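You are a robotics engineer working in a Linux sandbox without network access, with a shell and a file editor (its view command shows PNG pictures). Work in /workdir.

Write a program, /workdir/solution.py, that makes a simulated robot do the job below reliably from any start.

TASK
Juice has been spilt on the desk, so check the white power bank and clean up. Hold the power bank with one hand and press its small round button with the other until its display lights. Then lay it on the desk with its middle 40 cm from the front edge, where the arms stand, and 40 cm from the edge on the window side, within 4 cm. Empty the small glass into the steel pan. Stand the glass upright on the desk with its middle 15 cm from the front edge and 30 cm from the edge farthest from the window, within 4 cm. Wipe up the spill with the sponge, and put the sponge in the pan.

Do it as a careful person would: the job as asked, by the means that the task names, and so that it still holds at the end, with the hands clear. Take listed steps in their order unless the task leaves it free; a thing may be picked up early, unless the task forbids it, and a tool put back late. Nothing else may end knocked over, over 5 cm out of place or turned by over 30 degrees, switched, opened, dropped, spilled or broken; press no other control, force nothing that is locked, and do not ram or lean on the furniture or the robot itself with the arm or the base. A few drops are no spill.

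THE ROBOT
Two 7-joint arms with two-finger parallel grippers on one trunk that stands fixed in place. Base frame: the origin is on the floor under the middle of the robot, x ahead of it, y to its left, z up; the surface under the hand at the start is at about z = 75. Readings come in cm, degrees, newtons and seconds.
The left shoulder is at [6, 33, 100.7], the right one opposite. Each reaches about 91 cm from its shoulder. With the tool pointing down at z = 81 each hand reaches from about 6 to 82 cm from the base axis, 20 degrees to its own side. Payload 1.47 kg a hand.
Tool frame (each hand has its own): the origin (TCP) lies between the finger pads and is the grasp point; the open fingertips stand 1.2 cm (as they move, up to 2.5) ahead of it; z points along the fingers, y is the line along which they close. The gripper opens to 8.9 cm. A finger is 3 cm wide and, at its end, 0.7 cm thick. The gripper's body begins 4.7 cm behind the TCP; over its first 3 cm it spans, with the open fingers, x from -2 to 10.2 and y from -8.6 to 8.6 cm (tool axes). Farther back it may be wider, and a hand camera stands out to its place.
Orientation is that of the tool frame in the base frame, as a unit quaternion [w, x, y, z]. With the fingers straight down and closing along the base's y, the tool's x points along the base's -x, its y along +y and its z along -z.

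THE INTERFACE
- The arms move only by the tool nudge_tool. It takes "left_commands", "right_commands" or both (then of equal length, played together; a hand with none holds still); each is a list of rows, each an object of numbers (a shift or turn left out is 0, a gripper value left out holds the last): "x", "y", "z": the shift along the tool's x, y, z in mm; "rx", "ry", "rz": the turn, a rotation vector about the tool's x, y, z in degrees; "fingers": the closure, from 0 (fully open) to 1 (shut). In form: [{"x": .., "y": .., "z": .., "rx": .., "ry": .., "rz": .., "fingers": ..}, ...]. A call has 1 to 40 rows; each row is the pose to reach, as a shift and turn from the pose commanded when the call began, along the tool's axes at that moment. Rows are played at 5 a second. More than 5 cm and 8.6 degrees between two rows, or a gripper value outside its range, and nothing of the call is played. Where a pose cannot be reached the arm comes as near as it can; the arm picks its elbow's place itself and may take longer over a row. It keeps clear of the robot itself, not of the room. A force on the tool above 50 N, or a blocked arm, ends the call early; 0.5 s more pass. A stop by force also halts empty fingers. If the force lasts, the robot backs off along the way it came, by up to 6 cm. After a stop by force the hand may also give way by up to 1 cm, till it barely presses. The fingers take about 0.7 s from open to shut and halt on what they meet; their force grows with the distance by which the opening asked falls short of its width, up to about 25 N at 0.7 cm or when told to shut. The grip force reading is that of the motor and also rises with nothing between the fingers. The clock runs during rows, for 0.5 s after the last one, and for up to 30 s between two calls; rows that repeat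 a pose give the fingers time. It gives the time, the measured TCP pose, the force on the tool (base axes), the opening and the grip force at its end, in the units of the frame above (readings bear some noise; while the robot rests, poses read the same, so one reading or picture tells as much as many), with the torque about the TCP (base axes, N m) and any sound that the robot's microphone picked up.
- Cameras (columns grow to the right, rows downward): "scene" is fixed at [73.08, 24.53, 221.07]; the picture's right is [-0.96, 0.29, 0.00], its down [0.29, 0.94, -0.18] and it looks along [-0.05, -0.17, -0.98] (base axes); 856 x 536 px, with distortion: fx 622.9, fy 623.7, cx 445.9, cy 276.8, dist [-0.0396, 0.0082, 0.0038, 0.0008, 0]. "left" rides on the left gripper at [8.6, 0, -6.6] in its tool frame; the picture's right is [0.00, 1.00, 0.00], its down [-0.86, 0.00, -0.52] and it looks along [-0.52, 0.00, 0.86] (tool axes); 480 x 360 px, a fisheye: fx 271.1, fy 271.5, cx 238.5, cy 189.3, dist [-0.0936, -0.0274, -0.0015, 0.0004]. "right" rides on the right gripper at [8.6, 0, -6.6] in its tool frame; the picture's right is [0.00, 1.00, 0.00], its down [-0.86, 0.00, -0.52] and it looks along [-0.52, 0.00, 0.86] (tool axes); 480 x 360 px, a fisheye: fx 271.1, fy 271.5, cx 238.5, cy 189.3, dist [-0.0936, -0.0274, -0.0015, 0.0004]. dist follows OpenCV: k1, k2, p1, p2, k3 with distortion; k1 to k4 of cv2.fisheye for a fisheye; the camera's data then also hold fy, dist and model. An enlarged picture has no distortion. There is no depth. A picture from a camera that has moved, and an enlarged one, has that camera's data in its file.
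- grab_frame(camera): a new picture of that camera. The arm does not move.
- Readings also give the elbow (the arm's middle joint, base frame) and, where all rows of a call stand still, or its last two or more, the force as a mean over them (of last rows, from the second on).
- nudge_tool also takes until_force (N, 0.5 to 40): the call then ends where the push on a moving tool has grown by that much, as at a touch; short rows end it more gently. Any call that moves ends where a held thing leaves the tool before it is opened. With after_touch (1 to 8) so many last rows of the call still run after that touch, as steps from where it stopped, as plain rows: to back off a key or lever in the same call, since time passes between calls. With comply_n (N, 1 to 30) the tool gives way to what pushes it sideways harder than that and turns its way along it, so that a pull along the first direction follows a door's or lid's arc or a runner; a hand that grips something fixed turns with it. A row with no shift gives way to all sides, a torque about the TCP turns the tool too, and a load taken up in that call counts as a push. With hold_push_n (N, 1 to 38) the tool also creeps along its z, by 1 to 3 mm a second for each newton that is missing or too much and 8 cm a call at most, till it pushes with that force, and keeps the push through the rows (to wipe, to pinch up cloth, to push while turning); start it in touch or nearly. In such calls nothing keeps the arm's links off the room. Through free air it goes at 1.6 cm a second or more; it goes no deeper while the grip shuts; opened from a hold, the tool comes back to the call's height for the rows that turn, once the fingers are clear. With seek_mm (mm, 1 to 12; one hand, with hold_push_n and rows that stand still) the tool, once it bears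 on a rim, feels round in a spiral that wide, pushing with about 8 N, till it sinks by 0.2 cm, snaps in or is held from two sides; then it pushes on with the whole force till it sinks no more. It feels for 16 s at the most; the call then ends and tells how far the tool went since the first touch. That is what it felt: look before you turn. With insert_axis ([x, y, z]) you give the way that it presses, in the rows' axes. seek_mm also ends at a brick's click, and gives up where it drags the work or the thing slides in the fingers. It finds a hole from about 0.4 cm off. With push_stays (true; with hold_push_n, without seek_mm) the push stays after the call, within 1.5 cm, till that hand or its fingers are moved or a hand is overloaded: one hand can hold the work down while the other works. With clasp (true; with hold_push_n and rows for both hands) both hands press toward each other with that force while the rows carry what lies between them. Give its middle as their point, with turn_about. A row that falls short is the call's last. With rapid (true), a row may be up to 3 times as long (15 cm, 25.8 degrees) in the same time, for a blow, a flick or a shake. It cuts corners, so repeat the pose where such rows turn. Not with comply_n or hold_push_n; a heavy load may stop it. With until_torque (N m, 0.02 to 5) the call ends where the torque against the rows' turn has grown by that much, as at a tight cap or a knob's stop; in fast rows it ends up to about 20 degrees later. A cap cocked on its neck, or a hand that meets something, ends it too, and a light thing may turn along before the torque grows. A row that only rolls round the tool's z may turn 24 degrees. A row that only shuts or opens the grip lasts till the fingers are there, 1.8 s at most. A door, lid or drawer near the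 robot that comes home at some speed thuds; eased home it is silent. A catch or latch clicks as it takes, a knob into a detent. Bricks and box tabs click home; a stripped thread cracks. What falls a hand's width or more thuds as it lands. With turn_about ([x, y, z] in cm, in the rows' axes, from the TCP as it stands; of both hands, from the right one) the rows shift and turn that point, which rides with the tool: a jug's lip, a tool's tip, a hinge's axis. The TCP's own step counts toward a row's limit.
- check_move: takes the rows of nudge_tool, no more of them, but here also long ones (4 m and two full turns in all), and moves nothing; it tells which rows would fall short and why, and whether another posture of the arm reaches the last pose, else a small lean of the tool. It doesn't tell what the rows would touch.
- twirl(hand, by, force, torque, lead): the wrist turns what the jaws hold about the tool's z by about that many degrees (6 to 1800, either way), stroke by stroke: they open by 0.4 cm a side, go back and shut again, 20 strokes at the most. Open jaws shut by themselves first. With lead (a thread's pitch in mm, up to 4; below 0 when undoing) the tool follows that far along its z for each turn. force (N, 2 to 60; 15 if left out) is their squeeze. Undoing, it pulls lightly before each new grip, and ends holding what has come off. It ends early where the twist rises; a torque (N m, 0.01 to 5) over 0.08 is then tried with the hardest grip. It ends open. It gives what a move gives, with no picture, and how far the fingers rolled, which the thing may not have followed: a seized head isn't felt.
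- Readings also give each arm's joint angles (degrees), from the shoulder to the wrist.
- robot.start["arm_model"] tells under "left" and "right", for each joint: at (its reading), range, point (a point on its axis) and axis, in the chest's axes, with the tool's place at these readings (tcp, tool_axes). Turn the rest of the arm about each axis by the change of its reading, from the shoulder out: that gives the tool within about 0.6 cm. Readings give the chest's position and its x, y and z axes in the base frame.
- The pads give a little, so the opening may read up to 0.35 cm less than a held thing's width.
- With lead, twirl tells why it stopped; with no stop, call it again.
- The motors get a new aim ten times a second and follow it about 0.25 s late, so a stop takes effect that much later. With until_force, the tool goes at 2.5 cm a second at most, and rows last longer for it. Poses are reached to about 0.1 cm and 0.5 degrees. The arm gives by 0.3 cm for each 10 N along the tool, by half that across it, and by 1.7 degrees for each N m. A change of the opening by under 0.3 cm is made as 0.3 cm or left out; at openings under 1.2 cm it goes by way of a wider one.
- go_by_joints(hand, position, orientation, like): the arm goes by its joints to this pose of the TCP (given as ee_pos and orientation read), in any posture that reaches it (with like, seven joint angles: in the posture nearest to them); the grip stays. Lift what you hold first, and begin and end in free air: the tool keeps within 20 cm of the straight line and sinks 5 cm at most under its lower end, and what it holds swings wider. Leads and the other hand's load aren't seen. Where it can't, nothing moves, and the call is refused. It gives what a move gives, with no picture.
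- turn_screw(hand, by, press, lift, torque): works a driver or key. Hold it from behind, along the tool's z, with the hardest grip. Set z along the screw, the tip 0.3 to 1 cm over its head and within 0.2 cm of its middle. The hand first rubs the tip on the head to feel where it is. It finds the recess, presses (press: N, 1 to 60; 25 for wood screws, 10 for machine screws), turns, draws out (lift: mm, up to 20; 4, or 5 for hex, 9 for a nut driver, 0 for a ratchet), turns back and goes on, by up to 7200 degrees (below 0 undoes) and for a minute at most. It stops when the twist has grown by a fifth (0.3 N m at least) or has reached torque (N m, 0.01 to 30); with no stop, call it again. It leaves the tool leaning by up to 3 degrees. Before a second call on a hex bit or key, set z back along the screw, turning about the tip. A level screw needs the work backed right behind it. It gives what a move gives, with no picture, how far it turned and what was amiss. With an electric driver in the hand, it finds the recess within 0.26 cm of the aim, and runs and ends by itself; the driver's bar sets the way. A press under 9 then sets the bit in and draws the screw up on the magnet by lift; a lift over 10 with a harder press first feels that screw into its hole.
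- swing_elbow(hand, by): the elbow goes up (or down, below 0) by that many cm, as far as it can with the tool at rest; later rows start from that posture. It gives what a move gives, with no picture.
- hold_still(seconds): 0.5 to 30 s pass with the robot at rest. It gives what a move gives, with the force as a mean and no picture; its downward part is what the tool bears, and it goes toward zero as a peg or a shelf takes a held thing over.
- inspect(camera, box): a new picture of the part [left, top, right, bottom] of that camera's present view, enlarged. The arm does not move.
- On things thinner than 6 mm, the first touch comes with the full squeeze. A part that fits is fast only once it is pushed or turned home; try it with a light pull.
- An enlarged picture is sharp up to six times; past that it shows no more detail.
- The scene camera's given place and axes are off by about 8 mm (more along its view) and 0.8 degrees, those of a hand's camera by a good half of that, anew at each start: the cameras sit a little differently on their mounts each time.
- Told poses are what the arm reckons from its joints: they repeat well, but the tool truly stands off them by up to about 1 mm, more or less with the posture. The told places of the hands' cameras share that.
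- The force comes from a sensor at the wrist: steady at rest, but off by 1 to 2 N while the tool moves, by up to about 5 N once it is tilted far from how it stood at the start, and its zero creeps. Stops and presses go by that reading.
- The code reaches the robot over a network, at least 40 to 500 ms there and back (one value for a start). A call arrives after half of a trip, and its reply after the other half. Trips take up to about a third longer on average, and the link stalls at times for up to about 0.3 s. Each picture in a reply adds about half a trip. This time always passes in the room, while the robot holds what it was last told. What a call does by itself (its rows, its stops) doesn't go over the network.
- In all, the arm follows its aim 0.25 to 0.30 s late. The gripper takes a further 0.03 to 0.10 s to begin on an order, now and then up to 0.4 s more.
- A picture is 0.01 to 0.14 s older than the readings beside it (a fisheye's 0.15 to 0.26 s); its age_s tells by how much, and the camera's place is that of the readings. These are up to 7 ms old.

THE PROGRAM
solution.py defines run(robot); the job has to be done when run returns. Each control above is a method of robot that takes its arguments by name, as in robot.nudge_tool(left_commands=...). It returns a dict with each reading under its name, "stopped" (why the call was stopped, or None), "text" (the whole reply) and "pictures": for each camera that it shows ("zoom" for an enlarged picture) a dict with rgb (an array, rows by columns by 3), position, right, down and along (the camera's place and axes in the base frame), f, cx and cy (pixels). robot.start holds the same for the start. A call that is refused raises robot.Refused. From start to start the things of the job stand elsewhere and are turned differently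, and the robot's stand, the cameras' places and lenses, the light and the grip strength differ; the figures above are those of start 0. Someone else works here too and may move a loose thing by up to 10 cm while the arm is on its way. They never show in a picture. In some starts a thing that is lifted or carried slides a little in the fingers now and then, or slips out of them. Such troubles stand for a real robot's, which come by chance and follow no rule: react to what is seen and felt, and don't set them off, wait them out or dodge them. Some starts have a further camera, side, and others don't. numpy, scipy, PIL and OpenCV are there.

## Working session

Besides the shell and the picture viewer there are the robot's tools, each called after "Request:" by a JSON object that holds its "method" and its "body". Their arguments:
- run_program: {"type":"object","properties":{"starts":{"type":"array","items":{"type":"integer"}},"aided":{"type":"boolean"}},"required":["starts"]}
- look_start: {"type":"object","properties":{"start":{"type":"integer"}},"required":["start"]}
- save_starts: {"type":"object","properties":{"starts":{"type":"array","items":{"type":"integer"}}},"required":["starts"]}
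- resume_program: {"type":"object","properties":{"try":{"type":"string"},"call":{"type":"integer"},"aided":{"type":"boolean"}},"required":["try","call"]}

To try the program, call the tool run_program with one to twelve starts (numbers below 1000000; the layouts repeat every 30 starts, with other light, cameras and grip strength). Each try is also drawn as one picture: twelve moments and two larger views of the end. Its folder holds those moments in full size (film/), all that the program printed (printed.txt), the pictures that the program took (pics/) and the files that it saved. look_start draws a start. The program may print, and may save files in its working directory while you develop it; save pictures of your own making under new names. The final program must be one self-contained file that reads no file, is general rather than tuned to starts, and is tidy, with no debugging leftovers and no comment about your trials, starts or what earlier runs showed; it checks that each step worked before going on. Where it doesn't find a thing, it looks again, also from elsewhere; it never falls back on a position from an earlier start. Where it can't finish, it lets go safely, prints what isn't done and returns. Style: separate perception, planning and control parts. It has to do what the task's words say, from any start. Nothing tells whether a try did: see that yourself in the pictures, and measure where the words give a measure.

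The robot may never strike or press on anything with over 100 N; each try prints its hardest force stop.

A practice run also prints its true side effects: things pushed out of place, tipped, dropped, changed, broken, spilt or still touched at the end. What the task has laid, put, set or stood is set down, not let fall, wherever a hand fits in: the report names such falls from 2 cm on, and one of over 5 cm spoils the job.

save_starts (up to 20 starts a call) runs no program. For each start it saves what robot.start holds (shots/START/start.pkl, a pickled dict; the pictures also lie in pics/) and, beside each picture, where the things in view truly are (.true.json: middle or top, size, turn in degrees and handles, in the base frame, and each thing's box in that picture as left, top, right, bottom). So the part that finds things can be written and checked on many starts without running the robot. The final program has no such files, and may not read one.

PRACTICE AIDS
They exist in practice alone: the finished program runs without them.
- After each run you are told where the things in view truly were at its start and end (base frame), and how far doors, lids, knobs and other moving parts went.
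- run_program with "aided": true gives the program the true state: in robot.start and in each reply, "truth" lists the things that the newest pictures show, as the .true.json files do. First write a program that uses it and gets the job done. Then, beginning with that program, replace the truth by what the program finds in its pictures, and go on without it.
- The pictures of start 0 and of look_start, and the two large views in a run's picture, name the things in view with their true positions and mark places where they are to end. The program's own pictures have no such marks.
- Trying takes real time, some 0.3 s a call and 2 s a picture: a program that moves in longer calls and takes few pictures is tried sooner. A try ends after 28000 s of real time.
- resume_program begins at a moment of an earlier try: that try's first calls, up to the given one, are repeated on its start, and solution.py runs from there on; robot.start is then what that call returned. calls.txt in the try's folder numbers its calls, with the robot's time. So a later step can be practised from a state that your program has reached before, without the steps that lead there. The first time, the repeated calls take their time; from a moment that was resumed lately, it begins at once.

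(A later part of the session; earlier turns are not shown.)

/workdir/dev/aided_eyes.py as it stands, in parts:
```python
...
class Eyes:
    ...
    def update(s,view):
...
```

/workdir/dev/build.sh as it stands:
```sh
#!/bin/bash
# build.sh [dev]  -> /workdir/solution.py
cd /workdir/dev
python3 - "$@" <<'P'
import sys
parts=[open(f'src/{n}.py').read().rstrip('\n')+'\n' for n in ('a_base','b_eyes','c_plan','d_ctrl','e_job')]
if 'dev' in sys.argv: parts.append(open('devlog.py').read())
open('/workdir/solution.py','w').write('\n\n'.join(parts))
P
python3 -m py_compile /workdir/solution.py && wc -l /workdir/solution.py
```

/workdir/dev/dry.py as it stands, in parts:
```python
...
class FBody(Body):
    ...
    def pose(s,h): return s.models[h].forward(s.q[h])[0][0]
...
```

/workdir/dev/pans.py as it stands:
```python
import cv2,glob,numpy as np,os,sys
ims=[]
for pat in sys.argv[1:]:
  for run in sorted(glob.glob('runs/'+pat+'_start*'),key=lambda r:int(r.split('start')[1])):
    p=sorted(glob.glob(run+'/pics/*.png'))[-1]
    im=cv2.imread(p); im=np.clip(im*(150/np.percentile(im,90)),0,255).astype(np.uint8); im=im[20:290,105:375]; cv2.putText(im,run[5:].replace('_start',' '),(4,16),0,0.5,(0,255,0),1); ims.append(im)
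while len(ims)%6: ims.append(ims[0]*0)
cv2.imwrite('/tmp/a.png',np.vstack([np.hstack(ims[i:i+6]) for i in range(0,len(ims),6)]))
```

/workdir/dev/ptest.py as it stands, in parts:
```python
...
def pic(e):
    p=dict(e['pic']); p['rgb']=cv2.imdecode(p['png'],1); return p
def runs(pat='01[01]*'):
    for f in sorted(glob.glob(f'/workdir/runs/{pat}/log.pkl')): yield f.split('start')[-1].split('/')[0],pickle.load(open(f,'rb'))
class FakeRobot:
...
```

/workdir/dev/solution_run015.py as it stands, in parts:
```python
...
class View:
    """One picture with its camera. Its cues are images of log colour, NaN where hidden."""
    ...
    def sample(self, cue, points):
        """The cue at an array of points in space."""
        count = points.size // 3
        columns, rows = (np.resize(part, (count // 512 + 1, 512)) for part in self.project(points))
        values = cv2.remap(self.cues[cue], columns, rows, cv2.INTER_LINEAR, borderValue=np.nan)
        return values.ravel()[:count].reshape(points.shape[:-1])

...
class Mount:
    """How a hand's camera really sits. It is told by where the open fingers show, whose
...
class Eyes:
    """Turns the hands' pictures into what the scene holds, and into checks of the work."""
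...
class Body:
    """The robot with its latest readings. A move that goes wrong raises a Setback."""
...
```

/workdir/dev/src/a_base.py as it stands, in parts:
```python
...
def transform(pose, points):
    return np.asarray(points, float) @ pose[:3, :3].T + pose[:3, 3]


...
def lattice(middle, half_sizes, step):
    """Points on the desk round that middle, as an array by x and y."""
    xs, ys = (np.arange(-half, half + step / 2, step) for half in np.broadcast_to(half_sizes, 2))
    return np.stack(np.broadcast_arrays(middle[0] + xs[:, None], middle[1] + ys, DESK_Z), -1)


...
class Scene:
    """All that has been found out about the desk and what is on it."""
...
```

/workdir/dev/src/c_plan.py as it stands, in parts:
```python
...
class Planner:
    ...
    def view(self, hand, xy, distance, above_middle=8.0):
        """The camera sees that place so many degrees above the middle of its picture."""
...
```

```bash
cd /workdir/dev; ./build.sh dev
```

```text
1772 /workdir/solution.py
```

Request:
{"method": "run_program", "body": {"starts": [33,34,321,47,57,35,45,53,56,38,58,44], "aided": true}}

```text
start 33: the program ran to its end; ended at 338 s after 134 calls; force stops 0; side effects: none; picture: runs/017_start33/film.png
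truly, at the start (base frame, cm): power bank middle [46.0, -39.6, 76.2], turned 178.0 degrees; power bank button middle [51.7, -41.2, 77.5], slid to -0.0 (shut 0.0, open 0.1); repair desk top [82.2, 0.0, 75.0], turned -90.0 degrees; small glass middle [44.9, 31.0, 78.6], turned -178.0 degrees; milk pan middle [95.6, 11.7, 79.9], turned 42.0 degrees; sponge middle [65.1, -4.6, 76.6]; spare pan top [89.8, 7.0, 75.5], turned 42.0 degrees
truly, at the end (base frame, cm): power bank middle [79.4, -20.7, 76.2], turned -105.0 degrees; power bank button middle [82.2, -15.6, 77.5], slid to -0.0 (shut 0.0, open 0.1); repair desk top [82.2, 0.0, 75.0], turned -90.0 degrees; small glass middle [54.8, 29.8, 78.6], turned -163.0 degrees; milk pan middle [95.6, 11.7, 79.9], turned 42.0 degrees; sponge middle [89.9, 6.9, 77.1]; spare pan top [89.8, 7.0, 75.5], turned 42.0 degrees
truly, parts that move: power bank button slides from 0 (shut) to 1 (open) mm: -0 at the start, -0 to 0.9 on the way, -0 at the end; lid latch turns from 0 (shut) to 60 (open) degrees: -0 at the start, -0 to -0 on the way, -0 at the end; cook lever slides from 0 (shut) to 12 (open) mm: -0 at the start, -0 to -0 on the way, -0 at the end; rice cooker lid turns from 0 (shut) to 93 (open) degrees: -0 at the start, -0 to -0 on the way, -0 at the end; pen button slides from 0 (shut) to 5 (open) mm: -0 at the start, -0 to -0 on the way, -0 at the end
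The job is done.
sim time 337.3 calls 134 pics 27

start 34: the program ran to its end; ended at 270 s after 131 calls; force stops 0; side effects: none; picture: runs/017_start34/film.png
truly, at the start (base frame, cm): power bank middle [59.8, -16.6, 76.2], turned 8.0 degrees; repair desk top [77.2, 0.0, 75.0], turned -90.0 degrees; small glass middle [56.5, 17.4, 78.6], turned 154.0 degrees; milk pan middle [96.9, 16.7, 79.9], turned 22.0 degrees; sponge middle [39.8, 27.6, 76.6]; spare pan top [89.8, 14.2, 75.5], turned 22.0 degrees
truly, at the end (base frame, cm): power bank middle [74.0, -20.3, 76.2], turned -120.0 degrees; power bank button middle [78.0, -16.0, 77.5], slid to -0.0 (shut 0.0, open 0.1); repair desk top [77.2, 0.0, 75.0], turned -90.0 degrees; small glass middle [49.3, 29.8, 78.6], turned -72.0 degrees; milk pan middle [96.9, 16.7, 79.9], turned 23.0 degrees; sponge middle [89.3, 14.3, 77.1]; spare pan top [89.8, 14.2, 75.5], turned 23.0 degrees
truly, parts that move: lid latch turns from 0 (shut) to 60 (open) degrees: -0 at the start, -0 to -0 on the way, -0 at the end; power bank button slides from 0 (shut) to 1 (open) mm: -0 at the start, -0 to 0.5 on the way, -0 at the end; cook lever slides from 0 (shut) to 12 (open) mm: -0 at the start, -0 to -0 on the way, -0 at the end; rice cooker lid turns from 0 (shut) to 93 (open) degrees: -0 at the start, -0 to -0 on the way, -0 at the end; pen button slides from 0 (shut) to 5 (open) mm: -0 at the start, -0 to -0 on the way, -0 at the end
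The job is done.
sim time 270.1 calls 131 pics 27

start 321: the program ran to its end; ended at 316 s after 130 calls; force stops 0; side effects: none; picture: runs/017_start321/film.png
truly, at the start (base frame, cm): power bank middle [51.4, -31.1, 76.2], turned -66.0 degrees; repair desk top [77.2, -5.0, 75.0], turned -90.0 degrees; small glass middle [53.4, 47.7, 78.6], turned -68.0 degrees; milk pan middle [83.5, 6.1, 79.9], turned -173.0 degrees; sponge middle [61.6, 12.6, 76.6]; spare pan top [91.0, 6.6, 75.5], turned -173.0 degrees
truly, at the end (base frame, cm): power bank middle [74.2, -25.3, 76.2], turned -118.0 degrees; power bank button middle [78.1, -21.0, 77.5], slid to -0.0 (shut 0.0, open 0.1); repair desk top [77.2, -5.0, 75.0], turned -90.0 degrees; small glass middle [49.3, 25.0, 78.6], turned -98.0 degrees; milk pan middle [83.5, 6.1, 79.9], turned -173.0 degrees; sponge middle [90.4, 6.9, 77.1]; spare pan top [91.0, 6.6, 75.5], turned -173.0 degrees
truly, parts that move: power bank button slides from 0 (shut) to 1 (open) mm: -0 at the start, -0 to 0.6 on the way, -0 at the end; lid latch turns from 0 (shut) to 60 (open) degrees: -0 at the start, -0 to -0 on the way, -0 at the end; cook lever slides from 0 (shut) to 12 (open) mm: -0 at the start, -0 to -0 on the way, -0 at the end; rice cooker lid turns from 0 (shut) to 93 (open) degrees: -0 at the start, -0 to -0 on the way, -0 at the end; pen button slides from 0 (shut) to 5 (open) mm: -0 at the start, -0 to -0 on the way, -0 at the end
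The job is done.
sim time 315.8 calls 130 pics 27

start 47: the program ran to its end; ended at 314 s after 130 calls; force stops 0; side effects: none; picture: runs/017_start47/film.png
truly, at the start (base frame, cm): power bank middle [40.4, -29.9, 76.2], turned -34.0 degrees; power bank button middle [36.5, -25.6, 77.5], slid to -0.0 (shut 0.0, open 0.1); repair desk top [72.2, -5.0, 75.0], turned -90.0 degrees; small glass middle [35.4, 38.0, 78.6], turned -9.0 degrees; milk pan middle [86.1, 8.9, 79.9], turned 93.0 degrees; sponge middle [59.0, -8.0, 76.6]; spare pan top [86.1, 1.4, 75.5], turned 93.0 degrees
truly, at the end (base frame, cm): power bank middle [69.5, -25.3, 76.2], turned -120.0 degrees; power bank button middle [73.5, -21.1, 77.5], slid to -0.0 (shut 0.0, open 0.1); repair desk top [72.2, -5.0, 75.0], turned -90.0 degrees; small glass middle [44.7, 24.4, 78.6], turned -54.0 degrees; milk pan middle [86.1, 8.9, 79.9], turned 93.0 degrees; sponge middle [85.8, 1.6, 77.1]; spare pan top [86.1, 1.4, 75.5], turned 93.0 degrees
truly, parts that move: power bank button slides from 0 (shut) to 1 (open) mm: -0 at the start, -0 to 0.5 on the way, -0 at the end; lid latch turns from 0 (shut) to 60 (open) degrees: -0 at the start, -0 to -0 on the way, -0 at the end; cook lever slides from 0 (shut) to 12 (open) mm: -0 at the start, -0 to -0 on the way, -0 at the end; rice cooker lid turns from 0 (shut) to 93 (open) degrees: -0 at the start, -0 to -0 on the way, -0 at the end; pen button slides from 0 (shut) to 5 (open) mm: -0 at the start, -0 to -0 on the way, -0 at the end
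The job is done.
sim time 313.6 calls 130 pics 27

start 57: the program ran to its end; ended at 108 s after 80 calls; force stops 0; side effects: sponge was laid on the spill, not wiped over it; picture: runs/017_start57/film.png
truly, at the start (base frame, cm): power bank middle [72.4, -25.7, 76.2], turned -8.0 degrees; repair desk top [82.2, 0.0, 75.0], turned -90.0 degrees; small glass middle [62.4, 52.8, 78.6], turned 90.0 degrees; milk pan middle [77.7, 0.4, 79.9], turned -168.0 degrees; sponge middle [48.8, 18.5, 76.6]; spare pan top [85.1, 1.6, 75.5], turned -168.0 degrees
truly, at the end (base frame, cm): power bank middle [72.4, -25.7, 76.2], turned -8.0 degrees; repair desk top [82.2, 0.0, 75.0], turned -90.0 degrees; small glass middle [62.4, 52.8, 78.6], turned 90.0 degrees; milk pan middle [77.7, 0.4, 79.9], turned -168.0 degrees; sponge middle [48.8, 18.5, 76.6]; spare pan top [85.1, 1.6, 75.5], turned -168.0 degrees
truly, parts that move: lid latch turns from 0 (shut) to 60 (open) degrees: -0 at the start, -0 to -0 on the way, -0 at the end; power bank button slides from 0 (shut) to 1 (open) mm: -0 at the start, -0 to -0 on the way, -0 at the end
Setback: the desk's edges were not found.
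Setback: the desk's edges were not found.
Setback: the desk's edges were not found.
Not done: checking the power bank and laying it down; emptying the glass and standing it; wiping up and putting the sponge in the pan.
sim time 108.0 calls 80 pics 30

start 35: the program ran to its end; ended at 290 s after 129 calls; force stops 0; side effects: none; picture: runs/017_start35/film.png
truly, at the start (base frame, cm): power bank middle [50.8, -42.5, 76.2], turned -144.0 degrees; repair desk top [77.2, -5.0, 75.0], turned -90.0 degrees; small glass middle [54.5, 13.9, 78.6], turned 32.0 degrees; milk pan middle [91.4, 6.2, 79.9], turned 14.0 degrees; sponge middle [47.5, 2.7, 76.6]; spare pan top [84.0, 4.7, 75.5], turned 14.0 degrees
truly, at the end (base frame, cm): power bank middle [74.6, -25.4, 76.2], turned -135.0 degrees; power bank button middle [79.6, -22.4, 77.5], slid to -0.0 (shut 0.0, open 0.1); repair desk top [77.2, -5.0, 75.0], turned -90.0 degrees; small glass middle [49.5, 24.5, 78.6], turned 47.0 degrees; milk pan middle [91.3, 6.2, 79.9], turned 14.0 degrees; sponge middle [84.0, 4.5, 77.1]; spare pan top [83.9, 4.7, 75.5], turned 14.0 degrees
truly, parts that move: power bank button slides from 0 (shut) to 1 (open) mm: -0 at the start, -0 to 0.5 on the way, -0 at the end; lid latch turns from 0 (shut) to 60 (open) degrees: -0 at the start, -0 to -0 on the way, -0 at the end; rice cooker lid turns from 0 (shut) to 93 (open) degrees: -0 at the start, -0 to -0 on the way, -0 at the end; cook lever slides from 0 (shut) to 12 (open) mm: -0 at the start, -0 to -0 on the way, -0 at the end; pen button slides from 0 (shut) to 5 (open) mm: -0 at the start, -0 to -0 on the way, -0 at the end
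The job is done.
sim time 289.5 calls 129 pics 27

start 45: the program ran to its end; ended at 331 s after 142 calls; force stops 0; side effects: none; picture: runs/017_start45/film.png
truly, at the start (base frame, cm): power bank middle [34.3, -38.3, 76.2], turned 65.0 degrees; repair desk top [72.2, 0.0, 75.0], turned -90.0 degrees; small glass middle [51.8, 40.5, 78.6], turned 147.0 degrees; milk pan middle [81.9, 12.7, 79.9], turned 105.0 degrees; sponge middle [33.3, 18.4, 76.6]; spare pan top [83.5, 5.4, 75.5], turned 105.0 degrees
truly, at the end (base frame, cm): power bank middle [69.2, -21.0, 76.2], turned -105.0 degrees; power bank button middle [72.0, -15.9, 77.5], slid to -0.0 (shut 0.0, open 0.1); repair desk top [72.2, 0.0, 75.0], turned -90.0 degrees; small glass middle [44.7, 30.1, 78.6], turned 132.0 degrees; milk pan middle [81.9, 12.7, 79.9], turned 105.0 degrees; sponge middle [83.3, 5.5, 77.1]; spare pan top [83.5, 5.4, 75.5], turned 105.0 degrees
truly, parts that move: power bank button slides from 0 (shut) to 1 (open) mm: -0 at the start, -0 to 0.6 on the way, -0 at the end; lid latch turns from 0 (shut) to 60 (open) degrees: -0 at the start, -0 to -0 on the way, -0 at the end; cook lever slides from 0 (shut) to 12 (open) mm: -0 at the start, -0 to -0 on the way, -0 at the end; rice cooker lid turns from 0 (shut) to 93 (open) degrees: -0 at the start, -0 to -0 on the way, -0 at the end; pen button slides from 0 (shut) to 5 (open) mm: -0 at the start, -0 to -0 on the way, -0 at the end
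The job is done.
sim time 330.6 calls 142 pics 28

start 53: the program ran to its end; ended at 263 s after 133 calls; force stops 0; side effects: none; picture: runs/017_start53/film.png
truly, at the start (base frame, cm): power bank middle [65.3, -24.4, 76.2], turned 144.0 degrees; repair desk top [77.2, 0.0, 75.0], turned -90.0 degrees; small glass middle [57.9, 33.0, 78.6], turned 108.0 degrees; milk pan middle [84.0, 5.9, 79.9], turned -96.0 degrees; sponge middle [64.1, 1.1, 76.6]; spare pan top [85.1, 13.3, 75.5], turned -96.0 degrees
truly, at the end (base frame, cm): power bank middle [74.4, -20.3, 76.2], turned -151.0 degrees; power bank button middle [80.0, -18.8, 77.5], slid to -0.0 (shut 0.0, open 0.1); repair desk top [77.2, 0.0, 75.0], turned -90.0 degrees; small glass middle [49.5, 29.9, 78.6], turned 123.0 degrees; milk pan middle [84.0, 5.9, 79.9], turned -96.0 degrees; sponge middle [85.1, 13.5, 77.1]; spare pan top [85.1, 13.3, 75.5], turned -96.0 degrees
truly, parts that move: lid latch turns from 0 (shut) to 60 (open) degrees: -0 at the start, -0 to -0 on the way, -0 at the end; power bank button slides from 0 (shut) to 1 (open) mm: -0 at the start, -0 to 0.6 on the way, -0 at the end; rice cooker lid turns from 0 (shut) to 93 (open) degrees: -0 at the start, -0 to -0 on the way, -0 at the end; cook lever slides from 0 (shut) to 12 (open) mm: -0 at the start, -0 to -0 on the way, -0 at the end; pen button slides from 0 (shut) to 5 (open) mm: -0 at the start, -0 to -0 on the way, -0 at the end
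The job is done.
sim time 262.5 calls 133 pics 27

start 56: the program ran to its end; ended at 268 s after 129 calls; force stops 0; side effects: none; picture: runs/017_start56/film.png
truly, at the start (base frame, cm): power bank middle [69.8, -27.4, 76.2], turned -117.0 degrees; repair desk top [82.2, -5.0, 75.0], turned -90.0 degrees; small glass middle [53.4, 51.2, 78.6], turned 157.0 degrees; milk pan middle [80.7, 4.8, 79.9], turned -113.0 degrees; sponge middle [44.9, 3.7, 76.6]; spare pan top [83.9, 11.6, 75.5], turned -113.0 degrees
truly, at the end (base frame, cm): power bank middle [79.7, -25.3, 76.2], turned -150.0 degrees; power bank button middle [85.3, -23.7, 77.5], slid to -0.0 (shut 0.0, open 0.1); repair desk top [82.2, -5.0, 75.0], turned -90.0 degrees; small glass middle [54.6, 24.7, 78.6], turned 128.0 degrees; milk pan middle [80.7, 4.8, 79.9], turned -113.0 degrees; sponge middle [83.9, 11.6, 77.1]; spare pan top [83.9, 11.6, 75.5], turned -113.0 degrees
truly, parts that move: power bank button slides from 0 (shut) to 1 (open) mm: -0 at the start, -0 to 0.2 on the way, -0 at the end; lid latch turns from 0 (shut) to 60 (open) degrees: -0 at the start, -0 to -0 on the way, -0 at the end; cook lever slides from 0 (shut) to 12 (open) mm: -0 at the start, -0 to -0 on the way, -0 at the end; rice cooker lid turns from 0 (shut) to 93 (open) degrees: -0 at the start, -0 to -0 on the way, -0 at the end; pen button slides from 0 (shut) to 5 (open) mm: -0 at the start, -0 to -0 on the way, -0 at the end
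The job is done.
sim time 268.1 calls 129 pics 27

start 38: the program ran to its end; ended at 292 s after 140 calls; force stops 0; side effects: none; picture: runs/017_start38/film.png
truly, at the start (base frame, cm): power bank middle [47.0, -35.7, 76.2], turned 16.0 degrees; repair desk top [77.2, 5.0, 75.0], turned -90.0 degrees; small glass middle [50.7, 53.1, 78.6], turned -112.0 degrees; milk pan middle [69.1, 19.6, 79.9], turned -52.0 degrees; sponge middle [42.5, 21.3, 76.6]; spare pan top [64.7, 25.7, 75.5], turned -52.0 degrees
truly, at the end (base frame, cm): power bank middle [74.3, -15.8, 76.2], turned -119.0 degrees; power bank button middle [78.2, -11.5, 77.5], slid to -0.0 (shut 0.0, open 0.1); repair desk top [77.2, 5.0, 75.0], turned -90.0 degrees; small glass middle [49.8, 35.4, 78.6], turned -164.0 degrees; milk pan middle [69.1, 19.6, 79.9], turned -52.0 degrees; sponge middle [64.7, 26.0, 77.1]; spare pan top [64.7, 25.7, 75.5], turned -52.0 degrees
truly, parts that move: power bank button slides from 0 (shut) to 1 (open) mm: -0 at the start, -0 to 0.5 on the way, -0 at the end; lid latch turns from 0 (shut) to 60 (open) degrees: -0 at the start, -0 to -0 on the way, -0 at the end; cook lever slides from 0 (shut) to 12 (open) mm: -0 at the start, -0 to -0 on the way, -0 at the end; rice cooker lid turns from 0 (shut) to 93 (open) degrees: -0 at the start, -0 to -0 on the way, -0 at the end; pen button slides from 0 (shut) to 5 (open) mm: -0 at the start, -0 to -0 on the way, -0 at the end
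The job is done.
sim time 291.7 calls 140 pics 30

start 58: the program ran to its end; ended at 264 s after 134 calls; force stops 0; side effects: none; picture: runs/017_start58/film.png
truly, at the start (base frame, cm): power bank middle [62.0, -1.4, 76.2], turned 116.0 degrees; repair desk top [77.2, 0.0, 75.0], turned -90.0 degrees; small glass middle [50.6, 47.0, 78.6], turned 101.0 degrees; milk pan middle [69.9, 19.7, 79.9], turned -172.0 degrees; sponge middle [39.3, 29.6, 76.6]; spare pan top [77.4, 20.5, 75.5], turned -172.0 degrees
truly, at the end (base frame, cm): power bank middle [74.2, -20.1, 76.2], turned -135.0 degrees; power bank button middle [79.1, -17.1, 77.5], slid to -0.0 (shut 0.0, open 0.1); repair desk top [77.2, 0.0, 75.0], turned -90.0 degrees; small glass middle [49.3, 29.8, 78.6], turned 25.0 degrees; milk pan middle [69.9, 19.7, 79.9], turned -172.0 degrees; sponge middle [77.4, 20.4, 77.1]; spare pan top [77.4, 20.5, 75.5], turned -172.0 degrees
truly, parts that move: lid latch turns from 0 (shut) to 60 (open) degrees: -0 at the start, -0 to -0 on the way, -0 at the end; power bank button slides from 0 (shut) to 1 (open) mm: -0 at the start, -0 to 0.3 on the way, -0 at the end; cook lever slides from 0 (shut) to 12 (open) mm: -0 at the start, -0 to -0 on the way, -0 at the end; rice cooker lid turns from 0 (shut) to 93 (open) degrees: -0 at the start, -0 to -0 on the way, -0 at the end; pen button slides from 0 (shut) to 5 (open) mm: -0 at the start, -0 to -0 on the way, -0 at the end
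The job is done.
sim time 263.7 calls 134 pics 27

start 44: the program ran to its end; ended at 370 s after 166 calls; force stops 0; side effects: none; picture: runs/017_start44/film.png
truly, at the start (base frame, cm): power bank middle [41.6, -46.7, 76.2], turned -168.0 degrees; repair desk top [72.2, 0.0, 75.0], turned -90.0 degrees; small glass middle [68.9, 18.6, 78.6], turned -75.0 degrees; milk pan middle [84.2, 2.8, 79.9], turned 2.0 degrees; sponge middle [35.2, 17.6, 76.6]; spare pan top [76.7, 2.9, 75.5], turned 2.0 degrees
truly, at the end (base frame, cm): power bank middle [69.7, -20.7, 76.2], turned -135.0 degrees; power bank button middle [74.6, -17.7, 77.5], slid to -0.0 (shut 0.0, open 0.1); repair desk top [72.2, 0.0, 75.0], turned -90.0 degrees; small glass middle [44.4, 29.6, 78.6], turned 141.0 degrees; milk pan middle [84.2, 2.8, 79.9], turned 2.0 degrees; sponge middle [77.1, 4.0, 77.1]; spare pan top [76.7, 2.9, 75.5], turned 2.0 degrees
truly, parts that move: power bank button slides from 0 (shut) to 1 (open) mm: -0 at the start, -0 to 0.3 on the way, -0 at the end; lid latch turns from 0 (shut) to 60 (open) degrees: -0 at the start, -0 to -0 on the way, -0 at the end; cook lever slides from 0 (shut) to 12 (open) mm: -0 at the start, -0 to -0 on the way, -0 at the end; rice cooker lid turns from 0 (shut) to 93 (open) degrees: -0 at the start, -0 to -0 on the way, -0 at the end; pen button slides from 0 (shut) to 5 (open) mm: -0 at the start, -0 to -0 on the way, -0 at the end
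Setback: the right hand was stopped: stopped in row 9 (right hand): the held thing left the tool; the commanded pose is now the measured one.
Setback: found no way to reach the pan.
The job is done.
sim time 370.3 calls 166 pics 34
```

```bash
cd /workdir; python3 - <<'P'
import cv2,glob,numpy as np,os
ps=[p for p in sorted(glob.glob('runs/017_start57/pics/*.png')) if not os.path.basename(p).startswith('000')][:9]
ims=[]
for p in ps:
    im=cv2.imread(p); im=(255*(im/255.)**0.7).astype(np.uint8); cv2.putText(im,os.path.basename(p),(4,16),0,0.5,(0,255,0),1); ims.append(im)
cv2.imwrite('/tmp/a.png',np.vstack([np.hstack(ims[i:i+3]) for i in range(0,len(ims),3)]))
P
python3 dev/pans.py 017; cp /tmp/a.png /tmp/b.png; python3 - <<'P'
import cv2,glob,numpy as np,os
ps=[p for p in sorted(glob.glob('/workdir/runs/017_start57/pics/*.png')) if not os.path.basename(p).startswith('000')][:9]
ims=[]
for p in ps:
    im=cv2.imread(p); im=(255*(im/255.)**0.7).astype(np.uint8); cv2.putText(im,os.path.basename(p),(4,16),0,0.5,(0,255,0),1); ims.append(im)
cv2.imwrite('/tmp/a.png',np.vstack([np.hstack(ims[i:i+3]) for i in range(0,len(ims),3)]))
P
```

```text
(no output)
```

View /tmp/a.png

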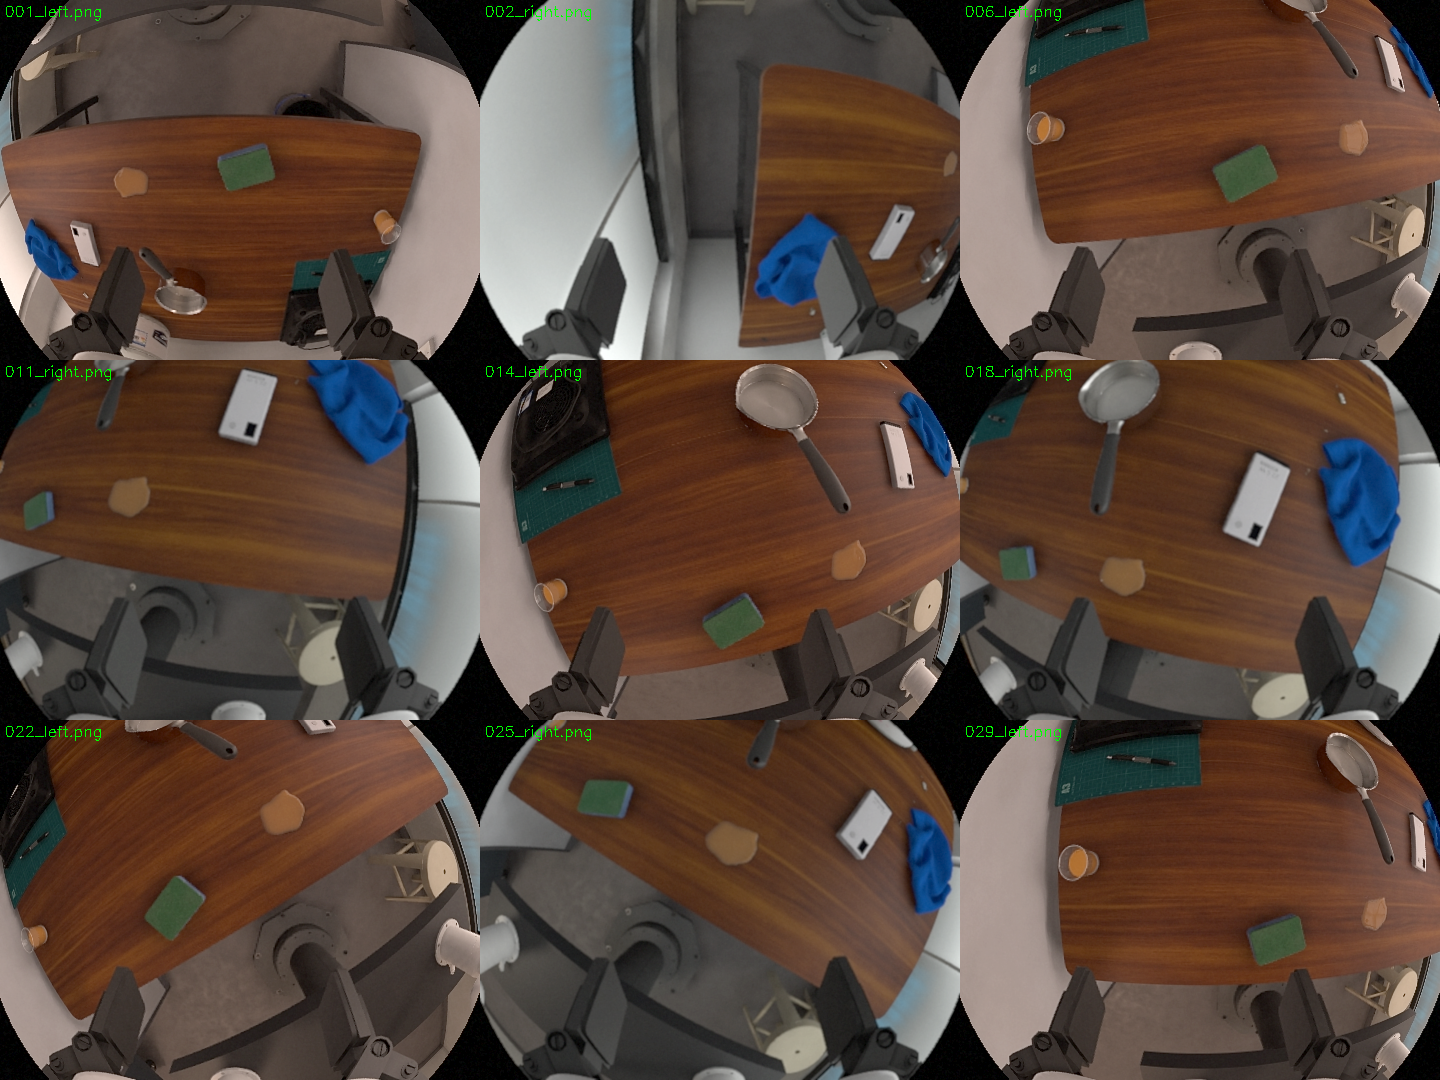

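View /tmp/b.png

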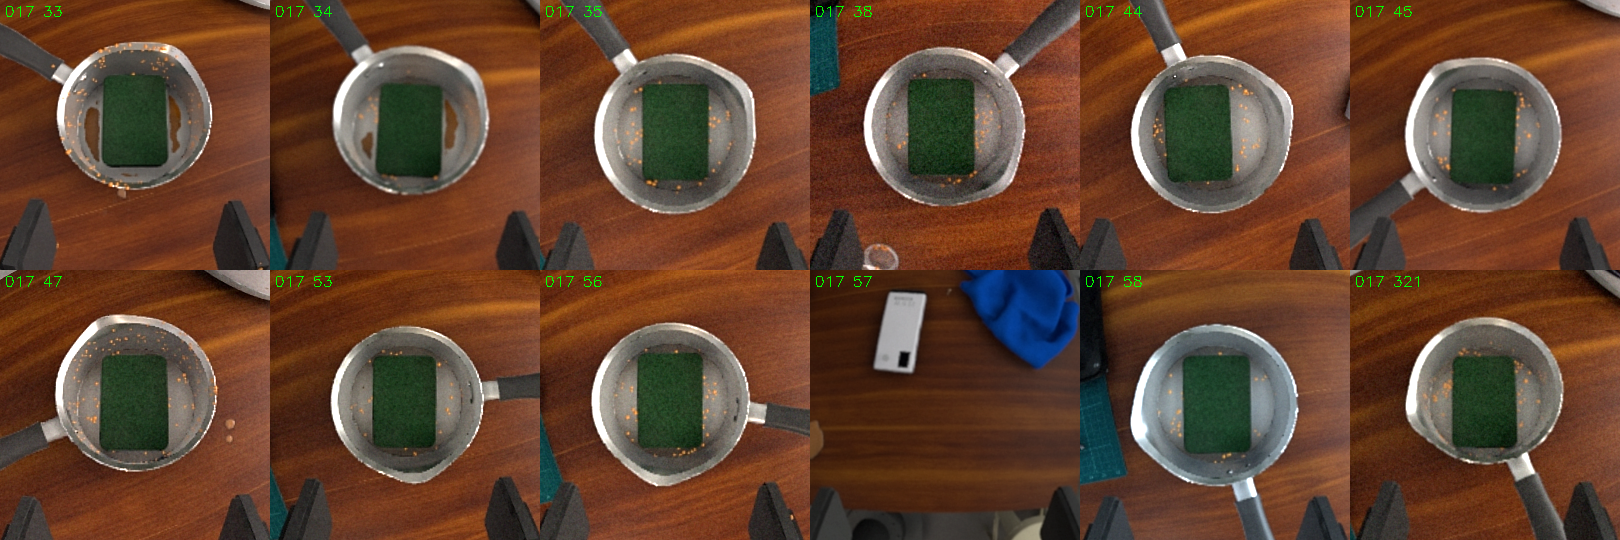

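```bash
cd /workdir/dev; cat > /tmp/t_wb.py <<'P'
exec(open('/workdir/dev/ptest.py').read())
rows=[]
for pat in ('012*','013*','014*','017*'):
  for s,D in runs(pat):
    b=Body(FakeRobot(D['start'])); top=[t for e in D['log'] for t in e['truth'] or [] if t['name']=='repair desk'][0]['top']; front=top[0]-43.2
    for e in D['log'][2:4]:
        b.reading=e['reading']; h=e['cam']; v=View(pic(e)); M=Mount()
        lg=np.log(cv2.GaussianBlur(v.lens['rgb'].astype(np.float32),(0,0),1.5)+6); v.cues.update(r=lg[...,0].copy(),g=lg[...,1].copy(),b=lg[...,2].copy())
        rgb=lambda p:np.array([np.nanmedian(v.sample(c,p)) for c in 'rgb'])
        f=rgb(transform(b.pose(h),M.faces)); 
        v2=Eyes(b,Scene()).view(h,pic(e)); 
        w=lattice([front+18,top[1]],[14,50],1.); fl=lattice([front-5,top[1]],[3,40],1.)
        W=v2.sample('warm',w); F=v2.sample('warm',fl)
        rows.append((np.nanmedian(F),'%3s %-5s finger r-b %.2f g-b %.2f lvl %.0f | wood p5 %.2f med %.2f | floor med %.2f p90 %.2f | wood g-r %.2f'%(s,h,f[0]-f[2],f[1]-f[2],np.exp(f[1])-6,np.nanpercentile(W,8),np.nanmedian(W),np.nanmedian(F),np.nanpercentile(F,90),(lambda c:c[1]-c[0])(rgb(w)))))
rows.sort()
for _,r in rows[:8]+rows[8:-10:8]+rows[-10:]: print(r)
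P
python3 /tmp/t_wb.py
```

```text
 48 left  finger r-b -0.01 g-b -0.01 lvl 24 | wood p5 0.10 med 0.69 | floor med -0.05 p90 0.12 | wood g-r -0.47
 58 left  finger r-b -0.18 g-b -0.06 lvl 33 | wood p5 0.12 med 0.54 | floor med -0.05 p90 0.06 | wood g-r -0.37
 18 right finger r-b 0.03 g-b 0.03 lvl 34 | wood p5 0.23 med 0.96 | floor med -0.04 p90 0.11 | wood g-r -0.53
 48 right finger r-b 0.02 g-b 0.00 lvl 46 | wood p5 0.29 med 0.98 | floor med -0.03 p90 0.13 | wood g-r -0.57
 58 right finger r-b -0.10 g-b -0.04 lvl 58 | wood p5 -0.05 med 0.92 | floor med -0.01 p90 0.03 | wood g-r -0.51
 11 left  finger r-b -0.11 g-b -0.03 lvl 28 | wood p5 -0.08 med 0.59 | floor med 0.02 p90 0.11 | wood g-r -0.34
 25 right finger r-b -0.02 g-b 0.00 lvl 37 | wood p5 0.27 med 0.95 | floor med 0.04 p90 0.10 | wood g-r -0.53
 30 right finger r-b 0.02 g-b -0.01 lvl 49 | wood p5 -0.01 med 0.95 | floor med 0.05 p90 0.11 | wood g-r -0.53
 43 left  finger r-b 0.01 g-b 0.04 lvl 27 | wood p5 -0.01 med 0.60 | floor med 0.06 p90 0.16 | wood g-r -0.36
 18 left  finger r-b 0.11 g-b 0.04 lvl 25 | wood p5 0.29 med 0.82 | floor med 0.09 p90 0.24 | wood g-r -0.53
  8 left  finger r-b 0.00 g-b 0.01 lvl 32 | wood p5 0.03 med 0.70 | floor med 0.11 p90 0.21 | wood g-r -0.42
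 31 left  finger r-b 0.00 g-b -0.02 lvl 26 | wood p5 0.34 med 0.74 | floor med 0.12 p90 0.23 | wood g-r -0.46
 26 left  finger r-b 0.05 g-b 0.00 lvl 33 | wood p5 0.38 med 0.76 | floor med 0.15 p90 0.25 | wood g-r -0.48
 56 right finger r-b 0.08 g-b 0.04 lvl 27 | wood p5 0.59 med 1.14 | floor med 0.15 p90 0.21 | wood g-r -0.61
 35 left  finger r-b 0.06 g-b 0.03 lvl 33 | wood p5 0.39 med 0.75 | floor med 0.16 p90 0.28 | wood g-r -0.44
 54 left  finger r-b 0.06 g-b 0.00 lvl 23 | wood p5 0.22 med 0.82 | floor med 0.18 p90 0.28 | wood g-r -0.53
 47 left  finger r-b 0.13 g-b 0.07 lvl 34 | wood p5 0.20 med 0.82 | floor med 0.19 p90 0.31 | wood g-r -0.52
321 left  finger r-b 0.05 g-b 0.02 lvl 25 | wood p5 0.20 med 0.75 | floor med 0.19 p90 0.29 | wood g-r -0.47
 29 left  finger r-b 0.08 g-b 0.02 lvl 34 | wood p5 0.39 med 0.79 | floor med 0.19 p90 0.31 | wood g-r -0.47
 38 left  finger r-b 0.06 g-b -0.01 lvl 17 | wood p5 0.09 med 0.78 | floor med 0.19 p90 0.30 | wood g-r -0.50
 14 right finger r-b 0.11 g-b 0.03 lvl 18 | wood p5 0.50 med 1.18 | floor med 0.20 p90 0.25 | wood g-r -0.64
 44 right finger r-b 0.19 g-b 0.08 lvl 22 | wood p5 0.53 med 1.18 | floor med 0.20 p90 0.24 | wood g-r -0.64
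 22 left  finger r-b 0.11 g-b 0.05 lvl 31 | wood p5 0.40 med 0.85 | floor med 0.21 p90 0.31 | wood g-r -0.50
  5 right finger r-b 0.18 g-b 0.06 lvl 40 | wood p5 0.22 med 1.14 | floor med 0.23 p90 0.28 | wood g-r -0.64
 31 right finger r-b 0.24 g-b 0.15 lvl 34 | wood p5 0.55 med 1.20 | floor med 0.25 p90 0.30 | wood g-r -0.65
 57 left  finger r-b 0.29 g-b 0.11 lvl 29 | wood p5 0.60 med 1.04 | floor med 0.38 p90 0.48 | wood g-r -0.63
```

Request:
{"method": "save_starts", "body": {"starts": [1000,1001,1002,1003,1004,1005,1006,1007,1008,1009,1010,1011,1012,1013,1014,1015,1016,1017,1018,1019]}}

```text
shots/1000: start.pkl, pics/000_scene.true.json, pics/000_right.true.json, pics/000_left.true.json, pics/000_side.true.json
shots/1001: start.pkl, pics/000_scene.true.json, pics/000_right.true.json, pics/000_left.true.json, pics/000_side.true.json
shots/1002: start.pkl, pics/000_scene.true.json, pics/000_right.true.json, pics/000_left.true.json, pics/000_side.true.json
shots/1003: start.pkl, pics/000_scene.true.json, pics/000_right.true.json, pics/000_left.true.json, pics/000_side.true.json
shots/1004: start.pkl, pics/000_scene.true.json, pics/000_right.true.json, pics/000_left.true.json, pics/000_side.true.json
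shots/1005: start.pkl, pics/000_scene.true.json, pics/000_right.true.json, pics/000_left.true.json, pics/000_side.true.json
shots/1006: start.pkl, pics/000_scene.true.json, pics/000_right.true.json, pics/000_left.true.json, pics/000_side.true.json
shots/1007: start.pkl, pics/000_scene.true.json, pics/000_right.true.json, pics/000_left.true.json, pics/000_side.true.json
shots/1008: start.pkl, pics/000_scene.true.json, pics/000_right.true.json, pics/000_left.true.json
shots/1009: start.pkl, pics/000_scene.true.json, pics/000_right.true.json, pics/000_left.true.json, pics/000_side.true.json
shots/1010: start.pkl, pics/000_scene.true.json, pics/000_right.true.json, pics/000_left.true.json, pics/000_side.true.json
shots/1011: start.pkl, pics/000_scene.true.json, pics/000_right.true.json, pics/000_left.true.json, pics/000_side.true.json
shots/1012: start.pkl, pics/000_scene.true.json, pics/000_right.true.json, pics/000_left.true.json, pics/000_side.true.json
shots/1013: start.pkl, pics/000_scene.true.json, pics/000_right.true.json, pics/000_left.true.json, pics/000_side.true.json
shots/1014: start.pkl, pics/000_scene.true.json, pics/000_right.true.json, pics/000_left.true.json, pics/000_side.true.json
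shots/1015: start.pkl, pics/000_scene.true.json, pics/000_right.true.json, pics/000_left.true.json, pics/000_side.true.json
shots/1016: start.pkl, pics/000_scene.true.json, pics/000_right.true.json, pics/000_left.true.json, pics/000_side.true.json
shots/1017: start.pkl, pics/000_scene.true.json, pics/000_right.true.json, pics/000_left.true.json, pics/000_side.true.json
shots/1018: start.pkl, pics/000_scene.true.json, pics/000_right.true.json, pics/000_left.true.json, pics/000_side.true.json
shots/1019: start.pkl, pics/000_scene.true.json, pics/000_right.true.json, pics/000_left.true.json, pics/000_side.true.json
```

Request:
{"method": "save_starts", "body": {"starts": [1020,1021,1022,1023,1024,1025,1026,1027,1028,1029,1030,1031,1032,1033,1034,1035,1036,1037,1038,1039]}}

```text
shots/1020: start.pkl, pics/000_scene.true.json, pics/000_right.true.json, pics/000_left.true.json, pics/000_side.true.json
shots/1021: start.pkl, pics/000_scene.true.json, pics/000_right.true.json, pics/000_left.true.json, pics/000_side.true.json
shots/1022: start.pkl, pics/000_scene.true.json, pics/000_right.true.json, pics/000_left.true.json, pics/000_side.true.json
shots/1023: start.pkl, pics/000_scene.true.json, pics/000_right.true.json, pics/000_left.true.json, pics/000_side.true.json
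shots/1024: start.pkl, pics/000_scene.true.json, pics/000_right.true.json, pics/000_left.true.json, pics/000_side.true.json
shots/1025: start.pkl, pics/000_scene.true.json, pics/000_right.true.json, pics/000_left.true.json, pics/000_side.true.json
shots/1026: start.pkl, pics/000_scene.true.json, pics/000_right.true.json, pics/000_left.true.json, pics/000_side.true.json
shots/1027: start.pkl, pics/000_scene.true.json, pics/000_right.true.json, pics/000_left.true.json, pics/000_side.true.json
shots/1028: start.pkl, pics/000_scene.true.json, pics/000_right.true.json, pics/000_left.true.json, pics/000_side.true.json
shots/1029: start.pkl, pics/000_scene.true.json, pics/000_right.true.json, pics/000_left.true.json, pics/000_side.true.json
shots/1030: start.pkl, pics/000_scene.true.json, pics/000_right.true.json, pics/000_left.true.json
shots/1031: start.pkl, pics/000_scene.true.json, pics/000_right.true.json, pics/000_left.true.json, pics/000_side.true.json
shots/1032: start.pkl, pics/000_scene.true.json, pics/000_right.true.json, pics/000_left.true.json, pics/000_side.true.json
shots/1033: start.pkl, pics/000_scene.true.json, pics/000_right.true.json, pics/000_left.true.json, pics/000_side.true.json
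shots/1034: start.pkl, pics/000_scene.true.json, pics/000_right.true.json, pics/000_left.true.json, pics/000_side.true.json
shots/1035: start.pkl, pics/000_scene.true.json, pics/000_right.true.json, pics/000_left.true.json, pics/000_side.true.json
shots/1036: start.pkl, pics/000_scene.true.json, pics/000_right.true.json, pics/000_left.true.json, pics/000_side.true.json
shots/1037: start.pkl, pics/000_scene.true.json, pics/000_right.true.json, pics/000_left.true.json, pics/000_side.true.json
shots/1038: start.pkl, pics/000_scene.true.json, pics/000_right.true.json, pics/000_left.true.json
shots/1039: start.pkl, pics/000_scene.true.json, pics/000_right.true.json, pics/000_left.true.json, pics/000_side.true.json
```

Request:
{"method": "save_starts", "body": {"starts": [1040,1041,1042,1043,1044,1045,1046,1047,1048,1049,1050,1051,1052,1053,1054,1055,1056,1057,1058,1059]}}

```text
shots/1040: start.pkl, pics/000_scene.true.json, pics/000_right.true.json, pics/000_left.true.json, pics/000_side.true.json
shots/1041: start.pkl, pics/000_scene.true.json, pics/000_right.true.json, pics/000_left.true.json, pics/000_side.true.json
shots/1042: start.pkl, pics/000_scene.true.json, pics/000_right.true.json, pics/000_left.true.json, pics/000_side.true.json
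shots/1043: start.pkl, pics/000_scene.true.json, pics/000_right.true.json, pics/000_left.true.json, pics/000_side.true.json
shots/1044: start.pkl, pics/000_scene.true.json, pics/000_right.true.json, pics/000_left.true.json, pics/000_side.true.json
shots/1045: start.pkl, pics/000_scene.true.json, pics/000_right.true.json, pics/000_left.true.json, pics/000_side.true.json
shots/1046: start.pkl, pics/000_scene.true.json, pics/000_right.true.json, pics/000_left.true.json, pics/000_side.true.json
shots/1047: start.pkl, pics/000_scene.true.json, pics/000_right.true.json, pics/000_left.true.json, pics/000_side.true.json
shots/1048: start.pkl, pics/000_scene.true.json, pics/000_right.true.json, pics/000_left.true.json, pics/000_side.true.json
shots/1049: start.pkl, pics/000_scene.true.json, pics/000_right.true.json, pics/000_left.true.json, pics/000_side.true.json
shots/1050: start.pkl, pics/000_scene.true.json, pics/000_right.true.json, pics/000_left.true.json, pics/000_side.true.json
shots/1051: start.pkl, pics/000_scene.true.json, pics/000_right.true.json, pics/000_left.true.json, pics/000_side.true.json
shots/1052: start.pkl, pics/000_scene.true.json, pics/000_right.true.json, pics/000_left.true.json, pics/000_side.true.json
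shots/1053: start.pkl, pics/000_scene.true.json, pics/000_right.true.json, pics/000_left.true.json, pics/000_side.true.json
shots/1054: start.pkl, pics/000_scene.true.json, pics/000_right.true.json, pics/000_left.true.json, pics/000_side.true.json
shots/1055: start.pkl, pics/000_scene.true.json, pics/000_right.true.json, pics/000_left.true.json, pics/000_side.true.json
shots/1056: start.pkl, pics/000_scene.true.json, pics/000_right.true.json, pics/000_left.true.json, pics/000_side.true.json
shots/1057: start.pkl, pics/000_scene.true.json, pics/000_right.true.json, pics/000_left.true.json, pics/000_side.true.json
shots/1058: start.pkl, pics/000_scene.true.json, pics/000_right.true.json, pics/000_left.true.json, pics/000_side.true.json
shots/1059: start.pkl, pics/000_scene.true.json, pics/000_right.true.json, pics/000_left.true.json, pics/000_side.true.json
```

Request:
{"method": "save_starts", "body": {"starts": [1060,1061,1062,1063,1064,1065,1066,1067,1068,1069,1070,1071,1072,1073,1074,1075,1076,1077,1078,1079]}}

```text
shots/1060: start.pkl, pics/000_scene.true.json, pics/000_right.true.json, pics/000_left.true.json, pics/000_side.true.json
shots/1061: start.pkl, pics/000_scene.true.json, pics/000_right.true.json, pics/000_left.true.json, pics/000_side.true.json
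shots/1062: start.pkl, pics/000_scene.true.json, pics/000_right.true.json, pics/000_left.true.json, pics/000_side.true.json
shots/1063: start.pkl, pics/000_scene.true.json, pics/000_right.true.json, pics/000_left.true.json, pics/000_side.true.json
shots/1064: start.pkl, pics/000_scene.true.json, pics/000_right.true.json, pics/000_left.true.json, pics/000_side.true.json
shots/1065: start.pkl, pics/000_scene.true.json, pics/000_right.true.json, pics/000_left.true.json, pics/000_side.true.json
shots/1066: start.pkl, pics/000_scene.true.json, pics/000_right.true.json, pics/000_left.true.json, pics/000_side.true.json
shots/1067: start.pkl, pics/000_scene.true.json, pics/000_right.true.json, pics/000_left.true.json
shots/1068: start.pkl, pics/000_scene.true.json, pics/000_right.true.json, pics/000_left.true.json, pics/000_side.true.json
shots/1069: start.pkl, pics/000_scene.true.json, pics/000_right.true.json, pics/000_left.true.json, pics/000_side.true.json
shots/1070: start.pkl, pics/000_scene.true.json, pics/000_right.true.json, pics/000_left.true.json, pics/000_side.true.json
shots/1071: start.pkl, pics/000_scene.true.json, pics/000_right.true.json, pics/000_left.true.json, pics/000_side.true.json
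shots/1072: start.pkl, pics/000_scene.true.json, pics/000_right.true.json, pics/000_left.true.json, pics/000_side.true.json
shots/1073: start.pkl, pics/000_scene.true.json, pics/000_right.true.json, pics/000_left.true.json, pics/000_side.true.json
shots/1074: start.pkl, pics/000_scene.true.json, pics/000_right.true.json, pics/000_left.true.json, pics/000_side.true.json
shots/1075: start.pkl, pics/000_scene.true.json, pics/000_right.true.json, pics/000_left.true.json, pics/000_side.true.json
shots/1076: start.pkl, pics/000_scene.true.json, pics/000_right.true.json, pics/000_left.true.json, pics/000_side.true.json
shots/1077: start.pkl, pics/000_scene.true.json, pics/000_right.true.json, pics/000_left.true.json, pics/000_side.true.json
shots/1078: start.pkl, pics/000_scene.true.json, pics/000_right.true.json, pics/000_left.true.json, pics/000_side.true.json
shots/1079: start.pkl, pics/000_scene.true.json, pics/000_right.true.json, pics/000_left.true.json, pics/000_side.true.json
```

Request:
{"method": "save_starts", "body": {"starts": [1080,1081,1082,1083,1084,1085,1086,1087,1088,1089,1090,1091,1092,1093,1094,1095,1096,1097,1098,1099]}}

```text
shots/1080: start.pkl, pics/000_scene.true.json, pics/000_right.true.json, pics/000_left.true.json, pics/000_side.true.json
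shots/1081: start.pkl, pics/000_scene.true.json, pics/000_right.true.json, pics/000_left.true.json, pics/000_side.true.json
shots/1082: start.pkl, pics/000_scene.true.json, pics/000_right.true.json, pics/000_left.true.json
shots/1083: start.pkl, pics/000_scene.true.json, pics/000_right.true.json, pics/000_left.true.json, pics/000_side.true.json
shots/1084: start.pkl, pics/000_scene.true.json, pics/000_right.true.json, pics/000_left.true.json, pics/000_side.true.json
shots/1085: start.pkl, pics/000_scene.true.json, pics/000_right.true.json, pics/000_left.true.json
shots/1086: start.pkl, pics/000_scene.true.json, pics/000_right.true.json, pics/000_left.true.json, pics/000_side.true.json
shots/1087: start.pkl, pics/000_scene.true.json, pics/000_right.true.json, pics/000_left.true.json, pics/000_side.true.json
shots/1088: start.pkl, pics/000_scene.true.json, pics/000_right.true.json, pics/000_left.true.json, pics/000_side.true.json
shots/1089: start.pkl, pics/000_scene.true.json, pics/000_right.true.json, pics/000_left.true.json, pics/000_side.true.json
shots/1090: start.pkl, pics/000_scene.true.json, pics/000_right.true.json, pics/000_left.true.json, pics/000_side.true.json
shots/1091: start.pkl, pics/000_scene.true.json, pics/000_right.true.json, pics/000_left.true.json, pics/000_side.true.json
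shots/1092: start.pkl, pics/000_scene.true.json, pics/000_right.true.json, pics/000_left.true.json, pics/000_side.true.json
shots/1093: start.pkl, pics/000_scene.true.json, pics/000_right.true.json, pics/000_left.true.json, pics/000_side.true.json
shots/1094: start.pkl, pics/000_scene.true.json, pics/000_right.true.json, pics/000_left.true.json, pics/000_side.true.json
shots/1095: start.pkl, pics/000_scene.true.json, pics/000_right.true.json, pics/000_left.true.json, pics/000_side.true.json
shots/1096: start.pkl, pics/000_scene.true.json, pics/000_right.true.json, pics/000_left.true.json, pics/000_side.true.json
shots/1097: start.pkl, pics/000_scene.true.json, pics/000_right.true.json, pics/000_left.true.json, pics/000_side.true.json
shots/1098: start.pkl, pics/000_scene.true.json, pics/000_right.true.json, pics/000_left.true.json, pics/000_side.true.json
shots/1099: start.pkl, pics/000_scene.true.json, pics/000_right.true.json, pics/000_left.true.json, pics/000_side.true.json
```

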